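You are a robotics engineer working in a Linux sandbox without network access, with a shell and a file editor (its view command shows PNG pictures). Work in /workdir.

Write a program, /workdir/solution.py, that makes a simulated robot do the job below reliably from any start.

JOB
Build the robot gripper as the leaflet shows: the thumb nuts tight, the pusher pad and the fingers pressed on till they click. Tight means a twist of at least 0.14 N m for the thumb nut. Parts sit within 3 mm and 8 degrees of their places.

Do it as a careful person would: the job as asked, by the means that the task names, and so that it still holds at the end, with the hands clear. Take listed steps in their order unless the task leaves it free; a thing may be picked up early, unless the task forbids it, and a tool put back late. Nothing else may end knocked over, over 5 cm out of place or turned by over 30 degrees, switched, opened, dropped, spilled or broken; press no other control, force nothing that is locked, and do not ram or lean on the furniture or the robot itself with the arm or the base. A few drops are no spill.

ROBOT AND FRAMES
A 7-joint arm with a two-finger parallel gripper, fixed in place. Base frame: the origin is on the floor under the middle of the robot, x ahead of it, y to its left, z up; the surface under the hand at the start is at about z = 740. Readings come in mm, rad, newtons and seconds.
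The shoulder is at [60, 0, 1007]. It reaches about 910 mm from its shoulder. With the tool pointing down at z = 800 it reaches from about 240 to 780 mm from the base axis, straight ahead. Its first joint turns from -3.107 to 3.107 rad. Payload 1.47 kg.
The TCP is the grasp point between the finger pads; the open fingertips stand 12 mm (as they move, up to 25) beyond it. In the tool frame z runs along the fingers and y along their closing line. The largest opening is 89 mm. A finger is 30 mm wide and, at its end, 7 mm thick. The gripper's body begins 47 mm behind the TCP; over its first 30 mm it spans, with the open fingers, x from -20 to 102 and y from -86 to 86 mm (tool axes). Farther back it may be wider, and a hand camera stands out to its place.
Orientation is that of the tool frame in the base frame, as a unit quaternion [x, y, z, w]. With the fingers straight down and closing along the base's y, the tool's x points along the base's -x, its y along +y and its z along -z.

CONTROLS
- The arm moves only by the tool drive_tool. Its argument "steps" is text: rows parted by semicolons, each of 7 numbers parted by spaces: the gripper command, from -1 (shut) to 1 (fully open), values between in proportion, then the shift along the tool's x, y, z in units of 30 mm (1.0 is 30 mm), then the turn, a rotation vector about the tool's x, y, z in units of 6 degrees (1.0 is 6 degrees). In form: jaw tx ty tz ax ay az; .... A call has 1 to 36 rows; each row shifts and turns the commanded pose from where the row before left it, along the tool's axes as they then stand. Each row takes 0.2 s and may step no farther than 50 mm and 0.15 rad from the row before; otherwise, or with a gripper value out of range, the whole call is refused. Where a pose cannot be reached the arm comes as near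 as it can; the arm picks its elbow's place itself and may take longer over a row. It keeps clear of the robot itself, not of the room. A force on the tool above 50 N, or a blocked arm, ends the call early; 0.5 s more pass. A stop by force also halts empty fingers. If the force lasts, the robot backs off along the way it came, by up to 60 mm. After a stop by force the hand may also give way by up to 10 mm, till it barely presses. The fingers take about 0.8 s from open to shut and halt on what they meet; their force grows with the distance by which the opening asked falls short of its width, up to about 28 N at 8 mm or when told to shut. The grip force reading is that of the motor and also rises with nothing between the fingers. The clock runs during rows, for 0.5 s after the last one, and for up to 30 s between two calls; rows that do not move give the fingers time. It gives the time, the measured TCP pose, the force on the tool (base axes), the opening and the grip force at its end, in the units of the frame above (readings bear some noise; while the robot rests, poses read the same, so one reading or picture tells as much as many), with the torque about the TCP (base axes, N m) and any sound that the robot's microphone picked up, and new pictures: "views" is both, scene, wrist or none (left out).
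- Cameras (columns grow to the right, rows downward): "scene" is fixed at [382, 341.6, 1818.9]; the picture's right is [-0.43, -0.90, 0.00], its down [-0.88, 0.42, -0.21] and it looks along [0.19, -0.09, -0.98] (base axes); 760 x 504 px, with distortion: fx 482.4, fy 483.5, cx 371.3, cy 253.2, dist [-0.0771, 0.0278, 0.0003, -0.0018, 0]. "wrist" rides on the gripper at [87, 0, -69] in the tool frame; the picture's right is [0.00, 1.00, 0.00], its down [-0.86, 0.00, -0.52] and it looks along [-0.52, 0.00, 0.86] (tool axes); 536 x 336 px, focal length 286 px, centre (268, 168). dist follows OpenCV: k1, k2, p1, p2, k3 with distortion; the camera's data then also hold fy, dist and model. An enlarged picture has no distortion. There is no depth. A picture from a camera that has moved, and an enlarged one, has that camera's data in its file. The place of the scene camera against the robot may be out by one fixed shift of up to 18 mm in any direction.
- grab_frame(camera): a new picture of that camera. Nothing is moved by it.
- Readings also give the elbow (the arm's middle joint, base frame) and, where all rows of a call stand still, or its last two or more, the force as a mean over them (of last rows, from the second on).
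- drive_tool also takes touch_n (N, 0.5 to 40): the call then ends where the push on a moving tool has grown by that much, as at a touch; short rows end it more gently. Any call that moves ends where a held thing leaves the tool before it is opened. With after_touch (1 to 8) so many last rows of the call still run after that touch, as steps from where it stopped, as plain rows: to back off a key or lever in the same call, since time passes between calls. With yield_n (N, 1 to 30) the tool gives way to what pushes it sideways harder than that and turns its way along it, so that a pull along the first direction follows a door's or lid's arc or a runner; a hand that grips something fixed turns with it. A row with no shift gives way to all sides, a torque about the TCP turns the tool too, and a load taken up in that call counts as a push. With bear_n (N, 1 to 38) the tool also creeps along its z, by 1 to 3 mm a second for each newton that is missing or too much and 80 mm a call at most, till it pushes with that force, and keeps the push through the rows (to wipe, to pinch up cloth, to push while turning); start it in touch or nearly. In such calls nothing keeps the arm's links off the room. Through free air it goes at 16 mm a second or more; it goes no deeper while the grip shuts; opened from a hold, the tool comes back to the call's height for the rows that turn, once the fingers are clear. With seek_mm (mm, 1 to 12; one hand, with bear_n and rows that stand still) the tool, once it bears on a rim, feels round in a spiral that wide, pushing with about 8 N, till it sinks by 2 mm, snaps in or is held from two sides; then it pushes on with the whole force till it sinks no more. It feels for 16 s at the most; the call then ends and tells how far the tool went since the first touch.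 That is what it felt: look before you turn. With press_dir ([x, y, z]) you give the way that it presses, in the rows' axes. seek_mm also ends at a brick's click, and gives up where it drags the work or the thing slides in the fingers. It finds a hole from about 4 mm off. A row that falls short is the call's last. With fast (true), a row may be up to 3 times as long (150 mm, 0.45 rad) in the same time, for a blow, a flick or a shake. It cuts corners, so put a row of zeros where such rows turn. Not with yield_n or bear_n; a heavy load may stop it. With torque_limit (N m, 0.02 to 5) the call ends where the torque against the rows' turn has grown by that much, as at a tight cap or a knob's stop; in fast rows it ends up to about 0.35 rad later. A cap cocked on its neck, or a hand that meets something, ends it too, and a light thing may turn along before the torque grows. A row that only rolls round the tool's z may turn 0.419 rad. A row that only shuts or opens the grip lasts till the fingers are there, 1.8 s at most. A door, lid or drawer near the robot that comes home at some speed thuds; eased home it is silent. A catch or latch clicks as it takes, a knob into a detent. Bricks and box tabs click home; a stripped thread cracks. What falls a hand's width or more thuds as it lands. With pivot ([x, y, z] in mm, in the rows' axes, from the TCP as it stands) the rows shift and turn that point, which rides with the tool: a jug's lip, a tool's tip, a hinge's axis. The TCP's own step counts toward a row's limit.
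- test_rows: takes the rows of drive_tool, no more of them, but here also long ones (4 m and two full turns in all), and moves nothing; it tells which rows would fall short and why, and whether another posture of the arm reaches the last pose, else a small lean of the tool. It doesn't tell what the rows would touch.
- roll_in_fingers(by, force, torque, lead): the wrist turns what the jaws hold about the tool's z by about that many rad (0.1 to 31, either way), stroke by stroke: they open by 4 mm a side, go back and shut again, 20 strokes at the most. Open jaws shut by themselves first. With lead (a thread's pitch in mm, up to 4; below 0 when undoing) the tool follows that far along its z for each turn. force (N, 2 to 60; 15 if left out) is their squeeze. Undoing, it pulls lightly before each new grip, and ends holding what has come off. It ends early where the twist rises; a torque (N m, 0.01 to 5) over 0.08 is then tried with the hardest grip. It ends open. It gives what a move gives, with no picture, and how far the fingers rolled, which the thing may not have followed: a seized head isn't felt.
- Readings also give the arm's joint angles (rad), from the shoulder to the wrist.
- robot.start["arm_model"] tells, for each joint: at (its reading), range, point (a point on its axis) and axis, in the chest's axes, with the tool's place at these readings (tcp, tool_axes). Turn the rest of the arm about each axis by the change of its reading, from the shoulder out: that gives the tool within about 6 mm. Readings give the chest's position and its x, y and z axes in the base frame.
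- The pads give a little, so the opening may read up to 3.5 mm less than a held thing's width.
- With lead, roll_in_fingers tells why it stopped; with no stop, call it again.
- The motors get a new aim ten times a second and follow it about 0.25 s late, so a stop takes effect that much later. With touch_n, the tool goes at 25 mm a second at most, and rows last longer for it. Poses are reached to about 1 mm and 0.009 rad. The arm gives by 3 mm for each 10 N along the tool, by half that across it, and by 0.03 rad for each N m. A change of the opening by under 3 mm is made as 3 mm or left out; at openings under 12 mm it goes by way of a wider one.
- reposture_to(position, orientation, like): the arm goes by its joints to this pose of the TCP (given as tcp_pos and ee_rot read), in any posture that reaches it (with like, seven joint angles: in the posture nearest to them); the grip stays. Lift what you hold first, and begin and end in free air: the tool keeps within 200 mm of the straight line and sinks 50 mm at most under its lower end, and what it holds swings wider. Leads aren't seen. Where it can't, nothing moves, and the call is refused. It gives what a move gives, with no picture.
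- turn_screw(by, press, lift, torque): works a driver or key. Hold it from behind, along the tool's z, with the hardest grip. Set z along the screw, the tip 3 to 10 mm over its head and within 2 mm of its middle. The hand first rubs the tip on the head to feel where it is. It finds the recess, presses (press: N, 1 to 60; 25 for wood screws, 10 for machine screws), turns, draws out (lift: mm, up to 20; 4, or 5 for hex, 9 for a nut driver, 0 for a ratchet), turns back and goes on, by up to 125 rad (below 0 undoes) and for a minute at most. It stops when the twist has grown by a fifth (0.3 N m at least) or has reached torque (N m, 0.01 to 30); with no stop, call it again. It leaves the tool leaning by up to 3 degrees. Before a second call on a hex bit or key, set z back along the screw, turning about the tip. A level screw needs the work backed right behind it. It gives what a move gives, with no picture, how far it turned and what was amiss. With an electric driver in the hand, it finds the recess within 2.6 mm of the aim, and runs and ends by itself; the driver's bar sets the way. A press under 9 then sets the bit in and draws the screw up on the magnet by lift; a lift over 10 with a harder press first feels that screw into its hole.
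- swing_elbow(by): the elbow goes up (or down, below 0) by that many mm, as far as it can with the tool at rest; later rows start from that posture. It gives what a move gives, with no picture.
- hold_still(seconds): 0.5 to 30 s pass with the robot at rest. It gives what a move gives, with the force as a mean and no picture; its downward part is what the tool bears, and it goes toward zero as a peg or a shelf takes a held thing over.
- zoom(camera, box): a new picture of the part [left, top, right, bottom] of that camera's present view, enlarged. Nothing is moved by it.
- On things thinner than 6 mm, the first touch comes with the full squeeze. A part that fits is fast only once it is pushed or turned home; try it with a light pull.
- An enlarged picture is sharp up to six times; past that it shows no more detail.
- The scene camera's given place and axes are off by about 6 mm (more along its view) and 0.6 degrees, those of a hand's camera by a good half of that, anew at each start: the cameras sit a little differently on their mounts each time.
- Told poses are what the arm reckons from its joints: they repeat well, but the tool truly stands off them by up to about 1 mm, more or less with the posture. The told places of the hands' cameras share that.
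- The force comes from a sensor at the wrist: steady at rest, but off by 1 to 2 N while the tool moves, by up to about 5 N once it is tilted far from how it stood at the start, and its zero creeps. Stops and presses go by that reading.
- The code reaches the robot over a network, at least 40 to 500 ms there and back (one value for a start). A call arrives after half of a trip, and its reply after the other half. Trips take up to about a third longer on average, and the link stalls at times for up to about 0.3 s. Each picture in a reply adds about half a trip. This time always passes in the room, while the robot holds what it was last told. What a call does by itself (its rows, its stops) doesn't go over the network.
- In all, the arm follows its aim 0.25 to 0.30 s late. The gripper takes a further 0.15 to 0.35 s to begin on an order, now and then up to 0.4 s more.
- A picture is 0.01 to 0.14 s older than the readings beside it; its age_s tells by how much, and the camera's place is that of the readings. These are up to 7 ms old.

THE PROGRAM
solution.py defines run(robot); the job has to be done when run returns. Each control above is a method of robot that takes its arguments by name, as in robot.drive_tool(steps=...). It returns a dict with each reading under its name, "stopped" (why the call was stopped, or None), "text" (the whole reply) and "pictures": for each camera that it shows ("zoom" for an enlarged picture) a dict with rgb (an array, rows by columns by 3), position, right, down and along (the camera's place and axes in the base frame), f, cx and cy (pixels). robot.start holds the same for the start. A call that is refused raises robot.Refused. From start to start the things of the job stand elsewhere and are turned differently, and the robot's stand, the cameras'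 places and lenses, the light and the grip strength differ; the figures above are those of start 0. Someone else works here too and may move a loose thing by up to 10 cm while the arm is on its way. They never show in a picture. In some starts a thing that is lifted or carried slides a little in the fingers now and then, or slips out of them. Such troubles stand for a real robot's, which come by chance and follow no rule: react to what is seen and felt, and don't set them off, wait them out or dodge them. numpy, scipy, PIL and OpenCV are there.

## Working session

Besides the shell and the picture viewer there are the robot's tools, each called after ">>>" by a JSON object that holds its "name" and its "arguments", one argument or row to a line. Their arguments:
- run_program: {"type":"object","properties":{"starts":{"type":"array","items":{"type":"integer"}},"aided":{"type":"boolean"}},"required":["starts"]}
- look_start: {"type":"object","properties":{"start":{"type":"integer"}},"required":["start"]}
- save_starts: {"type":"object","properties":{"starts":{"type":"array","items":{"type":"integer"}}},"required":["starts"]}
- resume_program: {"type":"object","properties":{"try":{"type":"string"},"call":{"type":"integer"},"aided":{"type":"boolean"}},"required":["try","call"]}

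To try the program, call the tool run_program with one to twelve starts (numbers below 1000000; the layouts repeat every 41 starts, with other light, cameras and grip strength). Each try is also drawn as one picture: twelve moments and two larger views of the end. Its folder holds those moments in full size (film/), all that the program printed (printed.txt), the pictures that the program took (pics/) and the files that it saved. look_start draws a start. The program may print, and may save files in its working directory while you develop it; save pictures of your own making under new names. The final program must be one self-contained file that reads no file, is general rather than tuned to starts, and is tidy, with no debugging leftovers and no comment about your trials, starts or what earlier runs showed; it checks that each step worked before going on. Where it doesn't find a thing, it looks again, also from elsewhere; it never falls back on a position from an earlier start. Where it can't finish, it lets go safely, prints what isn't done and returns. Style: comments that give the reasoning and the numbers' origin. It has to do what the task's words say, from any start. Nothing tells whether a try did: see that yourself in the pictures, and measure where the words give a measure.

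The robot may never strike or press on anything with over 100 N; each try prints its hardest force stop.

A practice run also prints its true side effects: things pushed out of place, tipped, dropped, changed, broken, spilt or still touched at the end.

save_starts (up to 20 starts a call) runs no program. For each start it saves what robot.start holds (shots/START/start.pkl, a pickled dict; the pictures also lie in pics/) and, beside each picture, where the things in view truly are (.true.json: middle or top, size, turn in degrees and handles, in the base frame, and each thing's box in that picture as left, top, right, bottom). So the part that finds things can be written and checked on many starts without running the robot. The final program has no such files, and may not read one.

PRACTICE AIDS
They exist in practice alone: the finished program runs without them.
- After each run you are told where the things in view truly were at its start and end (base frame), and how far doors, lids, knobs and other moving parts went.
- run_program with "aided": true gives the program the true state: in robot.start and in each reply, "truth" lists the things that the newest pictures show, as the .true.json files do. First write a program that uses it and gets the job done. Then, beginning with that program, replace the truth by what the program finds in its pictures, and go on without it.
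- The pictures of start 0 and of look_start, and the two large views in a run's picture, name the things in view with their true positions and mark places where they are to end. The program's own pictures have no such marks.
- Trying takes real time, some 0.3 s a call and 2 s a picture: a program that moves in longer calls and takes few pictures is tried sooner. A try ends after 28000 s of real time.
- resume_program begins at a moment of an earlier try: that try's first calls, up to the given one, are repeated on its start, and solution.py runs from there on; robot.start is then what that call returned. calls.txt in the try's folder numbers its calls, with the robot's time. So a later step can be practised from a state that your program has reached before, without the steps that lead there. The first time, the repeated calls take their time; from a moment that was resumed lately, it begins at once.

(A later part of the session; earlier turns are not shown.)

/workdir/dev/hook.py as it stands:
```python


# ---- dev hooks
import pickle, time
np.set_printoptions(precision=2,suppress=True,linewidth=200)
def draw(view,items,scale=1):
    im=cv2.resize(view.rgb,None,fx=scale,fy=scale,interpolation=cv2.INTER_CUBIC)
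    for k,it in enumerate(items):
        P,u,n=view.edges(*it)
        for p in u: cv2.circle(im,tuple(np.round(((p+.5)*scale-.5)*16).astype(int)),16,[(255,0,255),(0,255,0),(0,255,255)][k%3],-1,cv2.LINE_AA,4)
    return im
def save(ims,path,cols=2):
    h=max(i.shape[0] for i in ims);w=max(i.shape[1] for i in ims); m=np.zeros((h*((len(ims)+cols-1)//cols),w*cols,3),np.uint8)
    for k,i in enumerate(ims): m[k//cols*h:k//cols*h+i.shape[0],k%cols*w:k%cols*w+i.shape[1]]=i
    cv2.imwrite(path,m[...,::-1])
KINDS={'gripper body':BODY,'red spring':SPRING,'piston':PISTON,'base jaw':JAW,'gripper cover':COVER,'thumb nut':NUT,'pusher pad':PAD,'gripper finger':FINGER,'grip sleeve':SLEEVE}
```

View /tmp/m.png

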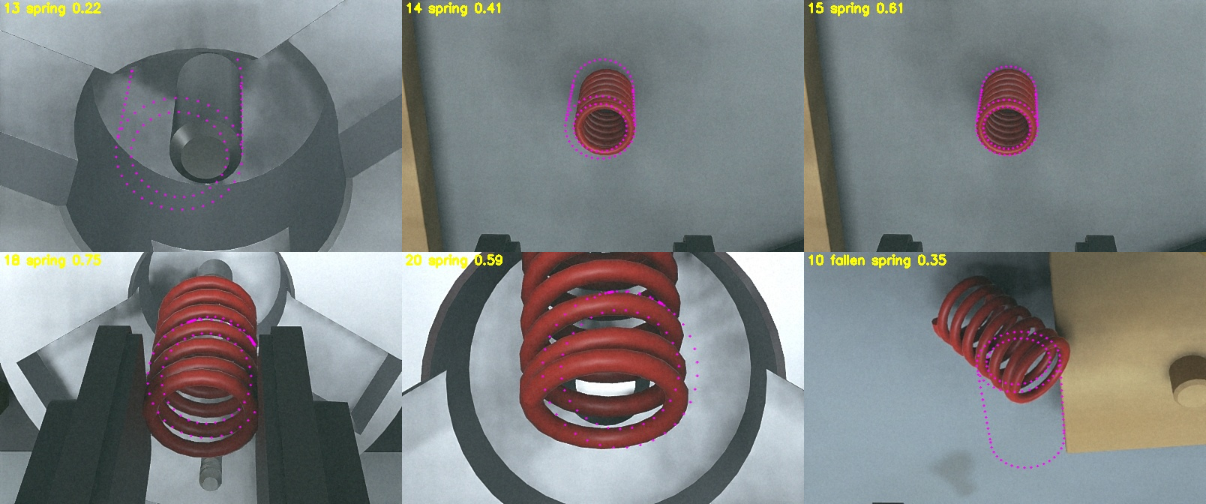

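```bash
cd /workdir; ls; ls src dev; wc -l src/*.py; cat mk.sh; md5sum dev/final_v1.py solution.py
```

```text
__pycache__
dev
mk.sh
mont.py
pics
runs
shots
solution.py
src
src_v015
src_v019
src_v025
src_v028
src_v032
src_v044
src_v047
src_v049
start0
dev:
cal11.npy
cal18.npy
dims1.py
dims2.py
dl.py
drop.py
drop2.py
e1.py
e2.py
e3.py
e4.py
e5.py
e6.py
final_v1.py
hook.py
ins.py
kin0.py
ld.py
lib0.py
lib1.py
marg.py
nut.py
slips.py
stat.py
sup.py
t1.py
t10.py
t2.py
t3.py
t4.py
t5.py
t6.py
t7.py
t8.py
t9.py
trace.py
vis1.py
vl.py
x1.py
x2.py
x3.py
x4.py
x5.py
xc.py

src:
a_geometry.py
b_vision.py
c_arm.py
d_job.py
  376 src/a_geometry.py
  256 src/b_vision.py
  169 src/c_arm.py
  613 src/d_job.py
 1414 total
#!/bin/bash
# [SKIP=1] mk.sh LAST [RESUME_STATE]
cd /workdir
R=None; [ -n "$2" ] && R="'/workdir/runs/$2'"
(cat src/[a-z]_*.py dev/hook.py dev/trace.py $EXTRA; echo "LAST=${1:-99}; RESUME=$R; SKIP=${SKIP:-0}") > solution.py
python3 -m py_compile solution.py
585397a867d97958478ec88ae0d005eb  dev/final_v1.py
7652852aa9c63db5155d08c7b4d9fd22  solution.py
```

```bash
cd /workdir; cp dev/final_v1.py solution.py; cat src/a_geometry.py
```

```text
"""Builds the robot gripper in the leaflet's order: spring, piston, three jaws, cover, three thumb nuts,
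pusher pad, three fingers, three sleeves.

Everything is found with the hand camera, by laying edge models of the parts on its pictures. The camera is
first calibrated on the gripper's body. Each part is then taken, measured in the fingers, lowered on to its
seat by touch, pressed or turned home, and looked at there. Whatever goes wrong raises a Setback, and the
step is begun again from new pictures.

Poses are 4 x 4 matrices; lengths are in mm, angles in degrees, forces in N.
"""

import itertools
import re
from collections import namedtuple
from contextlib import suppress
from dataclasses import dataclass
from functools import cached_property

import cv2
import numpy as np
from numpy.linalg import inv, norm
from scipy.spatial.transform import Rotation


class Setback(Exception):
    """Something didn't work out; the step can be begun again."""


class DeadEnd(Exception):
    """The job can't go on."""


# ------------------------------------------------------------------ geometry

def pose(p=(0, 0, 0), yaw=0.0, pitch=0.0, roll=0.0):
    T = np.eye(4)
    T[:3, :3] = Rotation.from_euler("ZYX", [yaw, pitch, roll], degrees=True).as_matrix()
    T[:3, 3] = p
    return T


def nudge(v):
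    """Pose from a shift v[:3] and a rotation vector v[3:]."""
    T = np.eye(4)
    T[:3, :3] = Rotation.from_rotvec(np.array(v[3:6], float), degrees=True).as_matrix()
    T[:3, 3] = v[:3]
    return T


def twist(T):
    """The inverse of nudge."""
    return np.r_[T[:3, 3], Rotation.from_matrix(T[:3, :3]).as_rotvec(degrees=True)]


def apply(T, points):
    return np.asarray(points, float) @ T[:3, :3].T + T[:3, 3]


def raised(T, height):
    return pose((0, 0, height)) @ T


def wrap(angle):
    return (angle + 180) % 360 - 180


def yaw_of(T):
    return np.degrees(np.arctan2(-T[0, 1], T[1, 1]))


def apart(A, B):
    """Level distance between two poses."""
    return norm(A[:2, 3] - B[:2, 3])


def grid(*axes):
    """All combinations of the values given for each axis, one to a row."""
    return np.array(list(itertools.product(*map(np.atleast_1d, axes))), float)


def span(reach, step):
    """Values from -reach to reach."""
    return np.arange(-round(reach / step), round(reach / step) + 1) * step


def around(r, z):
    """Twelve points on a level circle."""
    return tuple((r * np.cos(a), r * np.sin(a), z) for a in np.arange(12) * np.pi / 6)


# -------------------------------------------------------------------- shapes

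# A box from low to high, or with a bore (0 too) the cylinder within it; into leads to its frame.
Solid = namedtuple("Solid", "into low high bore outlined")


class Shape:
    """A thing as the camera sees it: points 2 to 3 mm apart along its edges, and solids that can hide them."""

    def __init__(self):
        self.points, self.tangents, self.solids = np.zeros((0, 3)), np.zeros((0, 3)), []

    def edge(self, points, tangents):
        self.points = np.vstack([self.points, points])
        self.tangents = np.vstack([self.tangents, tangents])

    def ring(self, r, z, x=0.0, arc=(0, 360)):
        n = int((16 + 2 * r) * (arc[1] - arc[0]) / 360)
        a = np.radians(arc[0] + (np.arange(n) + 0.5) / n * (arc[1] - arc[0]))
        self.edge(np.c_[x + r * np.cos(a), r * np.sin(a), np.full(n, z)], np.c_[-np.sin(a), np.cos(a), 0 * a])

    def line(self, a, b):
        a, d = np.array(a, float), np.subtract(b, a)
        n = max(3, int(norm(d) / 2))
        self.edge(a + np.outer(np.arange(1, n + 1) / (n + 1), d), np.tile(d / norm(d), (n, 1)))

    def oblong(self, x0, x1, half, z):
        corners = [(x0, -half, z), (x1, -half, z), (x1, half, z), (x0, half, z)]
        for i in range(4):
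            self.line(corners[i - 1], corners[i])

    def cylinder(self, r, z0, z1, x=0.0, bore=0.0, outline=True):
        self.solids.append(Solid(pose((-x, 0, 0)), np.array([-r, -r, z0]), np.array([r, r, z1]), bore, outline))

    def block(self, x0, x1, y0, y1, z0, z1):
        self.solids.append(Solid(pose(), np.array([x0, y0, z0]), np.array([x1, y1, z1]), None, False))

    def include(self, other, T):
        """Adds another shape that lies at T."""
        self.edge(apply(T, other.points), other.tangents @ T[:3, :3].T)
        self.solids += [solid._replace(into=solid.into @ inv(T)) for solid in other.solids]
        return self

    def outline(self, eye):
        """The edge points that eye can see and their tangents, with the cylinders' flanks as seen from there."""
        points, tangents = [self.points], [self.tangents]
        for into, low, high, *_ in (solid for solid in self.solids if solid.outlined):
            r, (x, y, _) = high[0], apply(into, eye)
            zs = np.linspace(low[2], high[2], int(np.clip((high[2] - low[2]) / 2, 3, 12)) + 2)[1:-1]
            for a in np.arctan2(y, x) + np.array([-1, 1]) * np.arccos(r / max(r, np.hypot(x, y))):
                points.append(apply(inv(into), grid(r * np.cos(a), r * np.sin(a), zs)))
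                tangents.append(np.tile(into[2, :3], (len(zs), 1)))
        points, tangents = np.vstack(points), np.vstack(tangents)
        visible = ~self.hides(points, eye, -0.25)       # shrunk, so that a solid doesn't hide its own edges
        return points[visible], tangents[visible]

    def hides(self, points, eye, grow):
        """Which points have one of the solids, grown by that much, between them and the eye."""
        hidden = np.zeros(len(points), bool)
        for into, low, high, bore, _ in self.solids:
            start = apply(into, points)
            ray = apply(into, eye) - start
            ray[np.abs(ray) < 1e-9] = 1e-9
            t0, t1 = (low - grow - start) / ray, (high + grow - start) / ray
            enter, leave = np.minimum(t0, t1).max(1), np.maximum(t0, t1).min(1)
            if bore is not None:
                a, b = (ray[:, :2] ** 2).sum(1), (start[:, :2] * ray[:, :2]).sum(1)
                root = np.sqrt(np.maximum(b * b - a * ((start[:, :2] ** 2).sum(1) - (high[0] + grow) ** 2), 0))
                enter, leave = np.maximum(enter, (-b - root) / a), np.minimum(leave, (-b + root) / a)
                widest = np.maximum(*(norm(start[:, :2] + t[:, None] * ray[:, :2], axis=1)
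                                      for t in (np.maximum(enter, 0), leave)))
                leave[widest < bore - grow] = -1        # the ray stays within the bore
            hidden |= (leave > enter) & (leave > 0) & (enter < 1)
        return hidden


# The sizes below are the kit's, measured in enlarged pictures from several sides to about 0.2 mm.
# Each part's origin is the middle of its underside; its x points away from the gripper's axis.

def stud_shape():
    s = Shape()
    s.ring(2, 17)
    s.cylinder(2.95, 1, 16)
    return s


def body_shape():
    s, third = Shape(), Shape()
    s.ring(62, 64)
    s.cylinder(62, 0, 64, bore=23.2, outline=False)
    for y in (-12.3, 12.3):                          # a jaw's slot
        third.line((21, y, 64), (56.3, y, 64))
    third.line((56.3, -12.3, 64), (56.3, 12.3, 64))
    third.ring(23.2, 64, arc=(36, 84))               # the bore's rim between two slots
    third.include(stud_shape(), pose((-45, 0, 64)))
    for yaw in (0, 120, 240):
        s.include(third, pose(yaw=yaw))
    return s


def spring_shape():
    s = Shape()
    s.ring(10.3, 32.3)
    s.ring(7.85, 32.3)
    s.ring(10.3, 1.5)
    s.cylinder(10.3, 1.5, 32.3)
    return s


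def piston_shape():
    s = Shape()
    for r, z0, z1 in ((21.75, 1, 21.3), (15, 21.3, 37.6), (8, 37.6, 70.5)):
        s.ring(r, z0)
        s.ring(r, z1)
        s.cylinder(r, z0, z1)
    s.ring(6.5, 72)
    return s


def jaw_shape():
    s = Shape()
    s.oblong(-20, 19.7, 11.9, 0)
    s.oblong(-14, 19.7, 11.9, 15.6)
    s.line((-20, -11.9, 6), (-20, 11.9, 6))
    s.oblong(-9.8, 19.7, 6.95, 15.6)                 # the rib, by which it is held
    s.oblong(-9.8, 19.7, 6.95, 30)
    for side in (-1, 1):
        s.line((-20, side * 11.9, 6), (-14, side * 11.9, 15.6))      # the wedge, which faces the piston
        s.line((19.7, side * 11.9, 0), (19.7, side * 11.9, 15.6))
        for x in (-9.8, 19.7):
            s.line((x, side * 6.95, 15.6), (x, side * 6.95, 30))
    s.block(-20, 19.7, -11.9, 11.9, 0, 6)
    s.block(-14, 19.7, -11.9, 11.9, 0, 15.6)
    s.block(-9.8, 19.7, -6.95, 6.95, 15, 30)
    for x in (-3, 13):                               # the pins that take a finger
        s.ring(1.5, 38, x)
        s.cylinder(2.5, 30, 37, x)
    return s


def cover_shape():
    s, third = Shape(), Shape()
    for r, z0, z1 in ((62, 0, 8), (17.85, 8, 20)):   # the plate, and the boss by which it is held
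        s.ring(r, z0)
        s.ring(r, z1)
        s.cylinder(r, z0, z1, bore=8.6)
    s.ring(8.6, 20)
    third.oblong(25, 57, 7.7, 8)                     # for a jaw's rib
    third.ring(3.45, 8, x=-45)                       # for a stud
    for yaw in (0, 120, 240):
        s.include(third, pose(yaw=yaw))
    return s


def fitted_cover_shape():
    """The cover on the body. It is black on black there, but for its outer rim."""
    s = Shape()
    s.ring(62, 8)
    s.cylinder(62, 0, 8, outline=False)
    s.cylinder(17.85, 8, 20, outline=False)
    return s


def nut_shape():
    s = Shape()
    s.ring(9.7, 14)
    s.ring(3.5, 14)
    s.ring(9.7, 4)
    s.cylinder(9.7, 4, 14)
    s.ring(6.5, 0)
    s.ring(3.5, 0)
    s.cylinder(6.5, 0, 4.5)
    return s


def pad_shape():
    s = Shape()
    s.ring(13, 0)
    s.ring(8.4, 0)
    s.ring(13, 14.5)
    s.ring(11.5, 16)
    s.cylinder(13, 0, 14.5)
    s.cylinder(11.5, 14, 16, outline=False)
    return s


def finger_shape():
    s = Shape()
    s.oblong(-14.9, 14.9, 7.9, 0)
    s.oblong(-14.9, 14.9, 7.9, 16.1)
    for x, y in grid((-14.9, 14.9), (-7.9, 7.9)):
        s.line((x, y, 0), (x, y, 16.1))
    s.block(-14.9, 14.9, -7.9, 7.9, 0, 16.1)
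    s.cylinder(5, 16.1, 35.5, x=-7)                  # the post that takes a sleeve
    s.ring(5, 35.5, x=-7)
    s.ring(3.5, 37, x=-7)
    return s


def sleeve_shape():
    s = Shape()
    s.ring(9, 0.3)
    s.ring(9, 19.8)
    s.ring(5.25, 18.9)
    s.cylinder(9, 0.3, 19.8, bore=6.5)
    return s


def tip_reach(opening):
    """How far the robot's fingertips stand beyond the TCP. They swing on links, from the data sheet's 12 mm
    to its 25; the values between were measured by touching the bench."""
    return np.interp(opening, (20, 30, 40, 50, 70, 89), (24.9, 24.6, 23.8, 22.4, 18.5, 12.0))


def hand_shape(opening):
    """The robot's own fingers (30 mm wide, 7 mm thick at the end) as far as they get in the camera's way."""
    s, tip, y = Shape(), tip_reach(opening), opening / 2
    for y0, y1, z in ((y, y + 7, tip), (y, y + 13, tip - 18), (y, y + 30, tip - 32)):
        s.block(-15, 15, y0, y1, -47, z)
        s.block(-15, 15, -y1, -y0, -47, z)
    return s


@dataclass(eq=False)
class Kind:
    name: str
    shape: Shape
    period: float       # the turn after which it looks the same; 0 for a round thing
    radius: float
    height: float
    spots: tuple        # points on its top at which its colour is read
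    hue: tuple          # range of hue there, wide enough for a colour cast; None for grey, white and black
    width: float = 0    # between the pads
    tips: float = 0     # height on the part of the fingertips that hold it ...
    floor: float = 0    # ... and what no corner of them may go below: a shoulder of the part, or its host
    middle: float = 0   # x of the grip
    # How it can lie when it has fallen over, as (tilt, turn about its own z, period): on those faces
    # of its convex hull that have its centre of mass above them.
    rests: tuple = ()

    def box(self, T):
        """Points that enclose it at T."""
        return apply(T, [*around(self.radius, 0), *around(self.radius, self.height)])

    def look_alikes(self, T):
        """A jaw's or finger's top is nearly alike both ways round, and the body's three ways round
        differ only by what is fitted: only the whole shape tells which."""
        if self is BODY:
            return [T @ pose(yaw=yaw) for yaw in (0, 120, 240)]
        return [T, T @ pose((2 * self.middle, 0, 0), 180)] if self in (JAW, FINGER) else [T]

    @cached_property
    def fallen(self):
        """The ways in which it can lie, each as a kind of its own whose x points to the part's top."""
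        kinds = []
        for tilt, spin, period in self.rests:
            rest = pose(pitch=tilt) @ pose((0, 0, -self.height / 2), spin)
            low, high = (bound(apply(rest, self.shape.points), 0) for bound in (np.min, np.max))
            rest, (length, width, top) = raised(rest, -low[2]), high - low
            if tilt < 180:      # its underside comes 3 mm inside the fingers' rear edge: both reach the ground together
                spots, middle = apply(rest, grid((-2, 2), (-2, 2), (6, 9, 12))), low[0] + 12
            else:               # upside down it is so low that only the leaning fingers' front corners get round it
                spots, middle = self.spots, -8
            kinds.append(Kind(f"fallen {self.name}", Shape().include(self.shape, rest), period,
                              np.hypot(length, width) / 2, top, spots, self.hue, width, middle=middle))
        return kinds


BODY = Kind("body", body_shape(), 120, 62, 81, around(59, 64), None)
STUD = Kind("stud", stud_shape(), 0, 3, 17, (), None)
SPRING = Kind("spring", spring_shape(), 0, 10.5, 34, around(9.1, 33), (-25, 12),
              width=20.6, tips=24, floor=20, rests=[(90, 0, 180)])
PISTON = Kind("piston", piston_shape(), 0, 22, 72, around(18.5, 21.3), (28, 70),
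              width=16, tips=47, floor=42, rests=grid((90, 106), 0, 360))
JAW = Kind("jaw", jaw_shape(), 360, 23, 38, grid((-7, 5, 17), (-4.5, 4.5), 30), None,
           width=14, tips=18, floor=17.5, middle=5,
           rests=[(90, 0, 360), (113, 180, 360), *grid((90, 109), (90, 270), 360)])
COVER = Kind("cover", cover_shape(), 120, 62, 20, around(21, 8), None, width=35.7, tips=9.5, floor=9.2)
NUT = Kind("thumb nut", nut_shape(), 0, 10, 14, around(6.5, 14), (30, 70),
           width=19.8, tips=4, floor=2, rests=[(90, 0, 360), (180, 0, 0)])
PAD = Kind("pusher pad", pad_shape(), 0, 13, 16, around(7, 16), None,
           width=26, tips=4, floor=2, rests=[(90, 0, 360), (180, 0, 0)])
FINGER = Kind("finger", finger_shape(), 360, 17, 37, grid((3, 7, 11), (-4, 4), 16), (190, 250),
              width=15.8, tips=3.5, floor=2, rests=[*grid(90, (0, 90, 180, 270), 360), (131, 0, 360)])
SLEEVE = Kind("sleeve", sleeve_shape(), 0, 9, 20, around(7.7, 20), (8, 32),
              width=18, tips=11, floor=9, rests=[(90, 0, 180)])
```

```bash
cd /workdir; cat src/b_vision.py src/c_arm.py
```

```text
# -------------------------------------------------------------------- vision

Match = namedtuple("Match", "points normals pixels weights")
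Sighting = namedtuple("Sighting", "pose support")

# Support is the share of a shape's edges that a picture shows. Other things' edges and the wood's grain lend
# a wrong shape up to CHANCE. A right one is CLEAR even in shade or glare, and SURE in fair light.
CHANCE, LIKELY, CLEAR, SURE = 0.28, 0.4, 0.5, 0.65
QUARTER_TURN = np.array([[0.0, 1.0], [-1.0, 0.0]])


def best_of(sightings):
    return max(sightings, key=lambda s: s.support)


def lies(way, support, *rivals):
    """Whether a fallen part's support beats that of upright ones in its place. Upside down (and so round),
    a part shows nearly all the edges of an upright one as well, so there a tie within 0.15 counts."""
    return support + 0.15 * (not way.period) > max(rivals)


def doubled(directions):
    """Unit vectors at twice the angle: equal for an edge from dark to light and from light to dark."""
    x, y = directions[..., 0], directions[..., 1]
    return np.stack([x * x - y * y, 2 * x * y], -1) / np.maximum(x * x + y * y, 1e-12)[..., None]


def edge_field(image, blur):
    """For each pixel the doubled direction of the colour gradient. Its length nears 1 on any edge that is
    steeper than 6 levels a pixel, well above the cameras' grain of 1 to 2."""
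    gx, gy = (cv2.Sobel(image, cv2.CV_32F, *d, scale=1 / 8) for d in ((1, 0), (0, 1)))
    xx, yy, xy = (gx * gx).sum(2), (gy * gy).sum(2), (gx * gy).sum(2)
    field = np.dstack([xx - yy, 2 * xy]) / (xx + yy + 6.0 ** 2)[..., None]
    return cv2.GaussianBlur(field, (0, 0), blur)


def sample(image, pixels):
    pixels = pixels.astype(np.float32)
    return cv2.remap(image, pixels[..., 0], pixels[..., 1], cv2.INTER_LINEAR, borderMode=cv2.BORDER_REPLICATE)


def solve(matches, cameras, sigma, x, scale):
    """Robust least squares: the x for which cameras(x), a list of (view, camera <- thing), lay the matched
    points on their edges. sigma is the spread expected of x, where 0 holds a value fixed; points that stay
    more than about scale pixels off count for little."""
    def residuals(x):
        return np.concatenate([((view.project(apply(T, m.points)) - m.pixels) * m.normals).sum(1)
                               for m, (view, T) in zip(matches, cameras(x))])

    x, sigma = np.array(x, float), np.array(sigma, float)
    free = np.flatnonzero(sigma)
    r = residuals(x)
    J = np.array([(residuals(x + 1e-3 * np.eye(len(x))[i]) - r) / 1e-3 for i in free]).T
    strength, step = np.concatenate([m.weights for m in matches]), np.zeros(len(free))
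    for _ in range(6):
        w = strength / (1 + ((r + J @ step) / scale) ** 2) ** 2
        step = -np.linalg.solve(J.T @ (J * w[:, None]) + np.diag(sigma[free] ** -2),
                                J.T @ (w * r) + x[free] / sigma[free] ** 2)
    x[free] += step
    return x


class View:
    """One picture of the hand camera. Screens are (shape, pose) of what may stand in front of the thing sought."""

    def __init__(self, picture, correction):
        self.rgb, self.f = picture["rgb"], picture["f"]
        self.centre = np.array([picture["cx"], picture["cy"]]) - 0.5    # OpenCV counts from a pixel's middle
        self.size = np.array(self.rgb.shape[1::-1])
        self.told = np.eye(4)
        self.told[:3, :3] = Rotation.from_matrix(
            np.column_stack([picture["right"], picture["down"], picture["along"]])).as_matrix()
        self.told[:3, 3] = picture["position"]
        self.camera = self.told @ correction
        self.tool, self.screens = None, []
        # The square root makes edges in the shade count like those in the light; 16 keeps the range at 256.
        self.image = cv2.GaussianBlur(16 * np.sqrt(self.rgb.astype(np.float32) + 8), (0, 0), 0.8)

    @cached_property
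    def roughness(self):
        """Under 0.25 on a bare board or bench, near 1 on a thing's edge."""
        return norm(edge_field(self.image, 1.5), axis=2)

    def project(self, in_camera):
        return self.centre + self.f * in_camera[..., :2] / np.maximum(in_camera[..., 2:], 1.0)

    def pixels(self, points):
        return self.project(apply(inv(self.camera), points))

    def ground(self, pixels, z):
        """Where the pixels' rays meet the level z; flat rays are cut short."""
        rays = np.c_[(pixels - self.centre) / self.f, np.ones(len(pixels))] @ self.camera[:3, :3].T
        return self.camera[:3, 3] + rays * ((self.camera[2, 3] - z) / np.maximum(-rays[:, 2:], 0.55))

    def scale(self, T):
        """Pixels per mm at T."""
        return self.f / max((inv(self.camera) @ T)[2, 3], 1.0)

    def sees(self, points, screens=()):
        uv = self.pixels(points)
        ok = (uv > 3).all(1) & (uv < self.size - 4).all(1)
        for shape, T in [*self.screens, *screens]:
            ok &= ~shape.hides(apply(inv(T), points), (inv(T) @ self.camera)[:3, 3], 0.5)
        return ok

    def edges(self, shape, T, screens=()):
        """The shape's visible edge points, their pixels and the edges' normals in the picture."""
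        points, tangents = shape.outline((inv(T) @ self.camera)[:3, 3])
        ok = self.sees(apply(T, points), screens)
        points, tangents = points[ok], tangents[ok]
        uv = self.pixels(apply(T, points))
        normals = (self.pixels(apply(T, points + 0.01 * tangents)) - uv) @ QUARTER_TURN
        return points, uv, normals / np.maximum(norm(normals, axis=1), 1e-9)[:, None]

    def match(self, shape, T, reach, screens=()):
        """Looks across each edge of the shape, up to reach pixels, for a steep and near edge in the picture.
        A slope of 2 levels a pixel is grain and has no weight; one of 10 has the full weight."""
        points, uv, normals = self.edges(shape, T, screens)
        if len(points) < 12:        # too little to tell six unknowns
            return None
        t = span(reach + 1.5, 0.5)
        across = uv[:, None] + t[:, None] * normals[:, None]
        profile = sum(sample(self.image, across + k * (normals @ QUARTER_TURN)[:, None]) for k in (-1.5, 0, 1.5)) / 3
        slope, t = norm(profile[:, 2:] - profile[:, :-2], axis=2), t[2:-2]
        before, here, after = slope[:, :-2], slope[:, 1:-1], slope[:, 2:]
        merit = ((here >= before) & (here > after)) * np.minimum(here, 25) * np.exp(-0.5 * (t / (0.6 * reach)) ** 2)
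        best = np.arange(len(points)), merit.argmax(1)
        found = merit[best] > 0
        bend = np.minimum(before[best] - 2 * here[best] + after[best], -1e-6)
        offset = t[best[1]] + found * 0.25 * (before[best] - after[best]) / bend     # the top of a parabola
        return Match(points, normals, uv + offset[:, None] * normals, found * np.clip((here[best] - 2) / 8, 0, 1))

    def support(self, shape, T, screens=()):
        """The share of the shape's visible edges that the picture shows within 0.3 mm, the shapes' own error."""
        slack = max(0.8, 0.3 * self.scale(T))
        m = self.match(shape, T, 2 * slack, screens)
        if m is None:
            return 0.0
        return float(np.mean(m.weights * (norm(self.pixels(apply(T, m.points)) - m.pixels, axis=1) < slack)))

    def fit(self, shape, T, sigma, reach=1.5, screens=(), axes=None):
        """Refines a pose that is right to about reach mm. sigma: see solve; in those axes, or the thing's own."""
        axes = T if axes is None else axes
        x, into, rest = np.zeros(6), inv(self.camera) @ axes, inv(axes) @ T
        for share in (1, 0.7, 0.5, 0.3, 0.2, 0.2):
            pixels = max(2.0, share * reach * self.scale(T))
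            m = self.match(shape, axes @ nudge(x) @ rest, pixels, screens)
            if m is None:
                return Sighting(T, 0.0)
            x = solve([m], lambda x: [(self, into @ nudge(x) @ rest)], sigma, x, max(0.6, pixels / 3))
        T = axes @ nudge(x) @ rest
        return Sighting(T, self.support(shape, T, screens))

    def scan(self, shape, T, trials, step, screens=(), axes=None):
        """Of the trial nudges of T (step mm apart), the one that lays most of the shape on edges."""
        axes = T if axes is None else axes
        points, _, normals = self.edges(shape, T, screens)
        if len(points) < 12:
            return T
        some = slice(None, None, 1 + len(points) // 200)
        points, normals = apply(inv(axes) @ T, points[some]), normals[some]
        field = edge_field(self.image, max(0.7, 0.5 * step * self.scale(T)))
        turned = Rotation.from_rotvec(trials[:, 3:], degrees=True).as_matrix() @ points.T
        uv = self.project(apply(inv(self.camera) @ axes, turned.transpose(0, 2, 1) + trials[:, None, :3]))
        return axes @ nudge(trials[(sample(field, uv) * doubled(normals)).sum((1, 2)).argmax()]) @ inv(axes) @ T

    def locate(self, kind, shape, T, reach, sigma, screens=()):
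        """Finds a thing that is within reach mm of T and turned so far that its rim moves half as much."""
        step = max(0.5, reach / 8)
        turns = np.degrees(span(reach, 1.5 * step) / kind.radius) / 2 if kind.period else 0
        T = self.scan(shape, T, grid(span(reach, step), span(reach, step), 0, 0, 0, turns), step, screens)
        sigma = np.multiply(sigma, (1, 1, 1, 1, 1, bool(kind.period)))
        return self.fit(shape, T, sigma, 1.5 * step + sigma[2], screens)

    def colour_fits(self, kind, T):
        """Tells apart the round things of like size. The bounds on saturation leave room for a colour cast."""
        spots = apply(T, kind.spots)
        spots = spots[self.sees(spots)]
        if len(spots) < 3:
            return False
        rgb = np.median(sample(self.rgb, self.pixels(spots)[None])[0], 0).astype(np.float32)
        hue, saturation, value = cv2.cvtColor(rgb[None, None] / 255, cv2.COLOR_RGB2HSV)[0, 0]
        if kind.hue is None:
            return saturation < 0.33
        glare = value > 0.9 and saturation < 0.3     # a top that mirrors the lamp loses its colour
        return glare or saturation > 0.12 and (hue - kind.hue[0]) % 360 < kind.hue[1] - kind.hue[0]

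    def clutter(self, kind, T, tool):
        """The share of the ground under the open fingers at tool that shows edges: a neighbour may stand there."""
        side = kind.width / 2 + np.arange(3, 18)
        spots = apply(tool, grid(span(17, 1), np.r_[-side, side], 24))
        spots[:, 2] = T[2, 3] + 5
        spots = spots[self.sees(spots, [(kind.shape, T)]) & (norm(spots[:, :2] - T[:2, 3], axis=1) > kind.radius + 3)]
        if not len(spots):
            return 0.0
        return np.mean(sample(self.roughness, self.pixels(spots)[None]) > 0.25)

    def changes(self, before, z):
        """Points on the level z where there are edges that an earlier picture from the same place lacks.
        In a survey's picture a part is 20 to 50 pixels across, and the view repeats to 3."""
        fresh = (self.roughness > 0.3) & (cv2.dilate(before.roughness, np.ones((7, 7), np.uint8)) < 0.25)
        density = cv2.GaussianBlur(fresh.astype(np.float32), (0, 0), 12)
        peaks = (density == cv2.dilate(density, np.ones((41, 41), np.uint8))) & (density > 0.03)
        return self.ground(np.argwhere(peaks)[:, ::-1], z)

    def search(self, kind, shape, z, most=4):
        """Sightings of a thing that stands on the level z, anywhere in the picture.

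        The picture is redrawn as from straight above at the height of each of the shape's level rims;
        there the rims look the same wherever the thing stands, so they can be found by correlation.
        The best dozen places are then checked for their colour and fitted."""
        cell = 1.25 if kind.radius < 40 else 2.0        # mm; half of the finest detail that is told apart
        ground, drop = self.ground(grid((0, 1), (0, 1)) * self.size, z), self.camera[2, 3] - z
        xs, ys = (np.arange(ground[:, i].min(), ground[:, i].max(), cell) for i in (0, 1))
        plane = np.dstack(np.meshgrid(xs, ys))
        points, tangents = shape.outline((0, 0, 1e4))
        rims = (np.abs(tangents[:, 2]) < 0.7) & (points[:, 2] > 6.5)     # lower ones are half hidden at a slant
        heights = np.round(points[:, 2] / 3)
        yaws = np.arange(0, kind.period, np.degrees(2.4 * cell / kind.radius)) if kind.period else [0.0]
        half = int(norm(points[rims, :2], axis=1).max() / cell) + 2
        image = cv2.GaussianBlur(self.image, (0, 0), max(0.3, 0.35 * cell * self.f / drop))
        scores = np.zeros((len(yaws), *plane.shape[:2]), np.float32)
        for height in np.unique(heights[rims]):
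            layer = rims & (heights == height)
            uv = self.pixels(np.dstack([plane, np.full(plane.shape[:2], z + points[layer, 2].mean())]))
            field = edge_field(sample(image, uv), 0.6) * ((uv > 2) & (uv < self.size - 3)).all(2)[..., None]
            channels = cv2.split(field.astype(np.float32))
            for score, yaw in zip(scores, yaws):
                turn = pose(yaw=yaw)
                column, row = np.round(apply(turn, points[layer])[:, :2] / cell + half).astype(int).T
                kernel = np.zeros((2 * half + 1, 2 * half + 1, 2), np.float32)
                np.add.at(kernel, (row, column), -doubled(apply(turn, tangents[layer])))
                for channel, weights in zip(channels, cv2.split(kernel)):
                    score += cv2.filter2D(channel, -1, weights, borderType=cv2.BORDER_CONSTANT) / rims.sum()
        best = scores.max(0)
        peaks = np.argwhere((best == cv2.dilate(best, np.ones((half, half), np.uint8))) & (best > 0.15))
        found = []
        for row, column in sorted(peaks, key=lambda p: -best[tuple(p)])[:12]:
            T = pose((*plane[row, column], z), yaws[scores[:, row, column].argmax()])
            if len(found) < most and self.colour_fits(kind, T):
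                found.append(best_of(self.fit(shape, W, (2, 2, 0.5, 0, 0, 4 * bool(kind.period)), 2 * cell)
                                     for W in kind.look_alikes(T)))
        return found

    def readings(self, kind, near, levels):
        """(way, pose, support) for the ways in which a fallen part may lie about near. A small shape fits on
        any corner of a larger one, so they are ranked by the length of edge that they explain beyond chance."""
        found = []
        for way, z in itertools.product(kind.fallen, levels):
            for T, _ in self.search(way, way.shape, z, 2):
                if apart(T, near) < 35:     # half the longest part
                    found.append((way, *best_of(self.locate(way, way.shape, T @ pose(yaw=yaw), 6, (3, 3, 1, 2, 2, 5))
                                                for yaw in np.arange(0, way.period or 90, 90))))
        return sorted(found, key=lambda r: (CHANCE - r[2]) * len(self.edges(r[0].shape, r[1])[0]))


# ----------------------------------------------------------------------- arm

# From the robot's data sheet and its arm model: the wrist lies 247 mm behind the TCP, 76 mm off the tool's axis.
SHOULDER = np.array([60.0, 0.0, 1007.0])
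WRIST_BACK, WRIST_ASIDE = 247.0, 76.0
FULLY_OPEN = 89.0


def hand(p, heading, lean=0.0):
    """Tool pose with the fingers down and the camera on the side of heading; lean swings the tips that way."""
    return pose(p, heading, -lean, 180)


def lifted(T, z):
    """The tool pose T drawn back along its fingers, or straight up if it leans far, till it is at least at z."""
    way = T[:3, 2] if T[2, 2] < -0.75 else np.array([0, 0, 1])
    return pose(way * max(z - T[2, 3], 0) / way[2]) @ T


def heading_of(T):
    return np.degrees(np.arctan2(T[0, 1], -T[1, 1]))


def bearing(T):
    """Direction of a pose from the shoulder. With this as its heading the last joint is in mid-range."""
    return np.degrees(np.arctan2(T[1, 3] - SHOULDER[1], T[0, 3] - SHOULDER[0]))


def wrist_turn(T):
    return wrap(heading_of(T) - bearing(T))


def stretch(T):
    """Distance from the shoulder to the wrist."""
    d = T[:3, 3] - WRIST_BACK * T[:3, 2] - SHOULDER
    along = d @ T[:3, 2]
    return np.hypot(along, norm(d - along * T[:3, 2]) - WRIST_ASIDE)


def in_reach(T):
    """By its model the arm stretches to 649 mm and its last joint turns 175 degrees each way; both get a margin."""
    return stretch(T) < 634 and abs(wrist_turn(T)) < 166


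class Arm:
    """Motion by absolute poses, and the camera that rides on the hand."""

    def __init__(self, robot):
        self.robot, self.reading = robot, robot.start
        self.jaw = 1.0
        self.aim = self.at              # the commanded pose, which isn't told and so has to be tracked
        self.load = None                # the kind of part in the fingers
        self.clicked = False
        self.correction = np.eye(4)     # from the camera's told pose to its true one
        self.picture = robot.start["pictures"]["wrist"]
        self.mounts = [inv(self.at) @ View(self.picture, self.correction).told]

    @property
    def at(self):
        T = np.eye(4)
        T[:3, :3] = Rotation.from_quat(self.reading["ee_rot"]).as_matrix()
        T[:3, 3] = self.reading["tcp_pos"]
        return T

    @property
    def opening(self):
        return self.reading["gripper_width"]

    @property
    def mount(self):
        """Tool <- camera as told; the median over all pictures, as each reading is rounded."""
        first = self.mounts[0]
        return first @ nudge(np.median([twist(inv(first) @ M) for M in self.mounts], 0))

    def call(self, control, aim=None, **arguments):
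        """Any control that moves, to aim if that is known. Listens for a click, notices when a held part is gone,
        and returns why the call stopped, if it did."""
        try:
            self.reading = control(**arguments)
        except self.robot.Refused as refusal:
            raise Setback(f"the robot refused a move ({refusal})") from refusal
        self.aim = self.at if aim is None or self.reading["stopped"] else aim
        self.clicked |= bool(re.search(r"heard:.*(snap|click)", self.reading["text"]))
        if self.load and not self.grips(self.load):
            kind, self.load = self.load, None
            raise Setback(f"the {kind.name} slipped out of the fingers")
        return self.reading["stopped"]

    def grips(self, kind):
        """The opening may read up to 3.5 mm less than the held width."""
        return abs(self.opening - kind.width + 1) < 3.5

    def drive(self, poses, **options):
        """One row for each pose, in drive_tool's units and 36 to a call. Returns whether all of them were run."""
        for i in range(0, len(poses), 36):
            chunk = poses[i:i + 36]
            rows = [[self.jaw, *(twist(inv(A) @ B) / (30, 30, 30, 6, 6, 6))] for A, B in zip([self.aim, *chunk], chunk)]
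            steps = "; ".join(" ".join(f"{v:.5f}" for v in row) for row in rows)
            if self.call(self.robot.drive_tool, chunk[-1], steps=steps, **options):
                return False
        if not options:
            # In free air the arm settles within 0.3 mm of its aim, so a lasting miss is an error of the tracking.
            # Only a large one is taken in full, lest the readings' noise come with it.
            miss = twist(inv(self.aim) @ self.at)
            self.aim = self.aim @ nudge(miss * (0.7 if norm(miss) < 3 else 1))
        return True

    def path(self, start, goal, step):
        """Poses along the straight line, at most step mm and 7.5 degrees apart (a row may turn by 8.6).
        The hand turns the way round that keeps the last joint in range."""
        h0, h1 = (bearing(T) + wrist_turn(T) for T in (start, goal))
        level = pose(yaw=-h0) @ start
        tilt = twist(inv(level) @ pose(yaw=-h1) @ goal)[3:]
        shift = goal[:3, 3] - start[:3, 3]
        n = int(max(norm(shift) / step, (abs(h1 - h0) + norm(tilt)) / 7.5)) + 1
        poses = []
        for t in np.arange(1, n + 1) / n:
            T = pose(yaw=h0 + t * (h1 - h0)) @ level @ nudge(np.r_[0, 0, 0, t * tilt])
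            T[:3, 3] = start[:3, 3] + t * shift
            poses.append(T)
        return poses

    def go(self, *goals, step=35.0, **options):
        """Through the goals. The arm follows 0.3 s late, so two still rows at the end let it settle."""
        poses = []
        for goal in goals:
            poses += self.path(poses[-1] if poses else self.aim, goal, step)
        return self.drive(poses + [poses[-1]] * 2, **options)

    def sink(self, goal, force, row):
        """Straight to the goal in rows of that length, or till the push has grown by force."""
        return self.drive(self.path(self.aim, goal, row) + [goal], touch_n=force)

    def rise(self, z):
        if self.aim[2, 3] < z - 1:
            self.go(lifted(self.aim, z))

    def set_opening(self, opening):
        """Takes effect with the next move."""
        self.jaw = float(np.clip(2 * opening / FULLY_OPEN - 1, -1, 1))

    def grip(self, opening):
        self.set_opening(opening)
        self.drive([self.aim])

    def unwind(self, T):
        """To T with the elbow up and the forearm unrolled, where the joints have most room."""
        like = [np.radians(bearing(T)), 0.0, 0.0, 1.8, 0.0, 1.2, -np.radians(wrist_turn(T))]
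        self.call(self.robot.reposture_to, position=T[:3, 3].tolist(), like=like,
                  orientation=Rotation.from_matrix(T[:3, :3]).as_quat().tolist())

    def photo(self, box):
        view = View(self.robot.zoom(camera="wrist", box=[float(v) for v in box])["pictures"]["zoom"], self.correction)
        self.mounts.append(inv(self.at) @ view.told)
        view.tool = view.told @ inv(self.mount)
        view.screens.append((hand_shape(self.load.width if self.load else self.opening), view.tool))
        return view

    def photo_of(self, points, margin):
        """A picture that the points fill with margin mm to spare; enlarged past six times it would be no sharper."""
        whole = View(self.picture, self.correction)
        seen = apply(inv(self.at @ self.mount @ self.correction), points)
        uv, spare = whole.project(seen), margin * whole.f / seen[:, 2].mean()
        low, high = uv.min(0) - spare, uv.max(0) + spare
        size = whole.size * np.clip(((high - low) / whole.size).max(), 1 / 6, 1)
        corner = np.clip((low + high - size) / 2, 0, whole.size - size)
        return self.photo([*corner, *(corner + size)])
```

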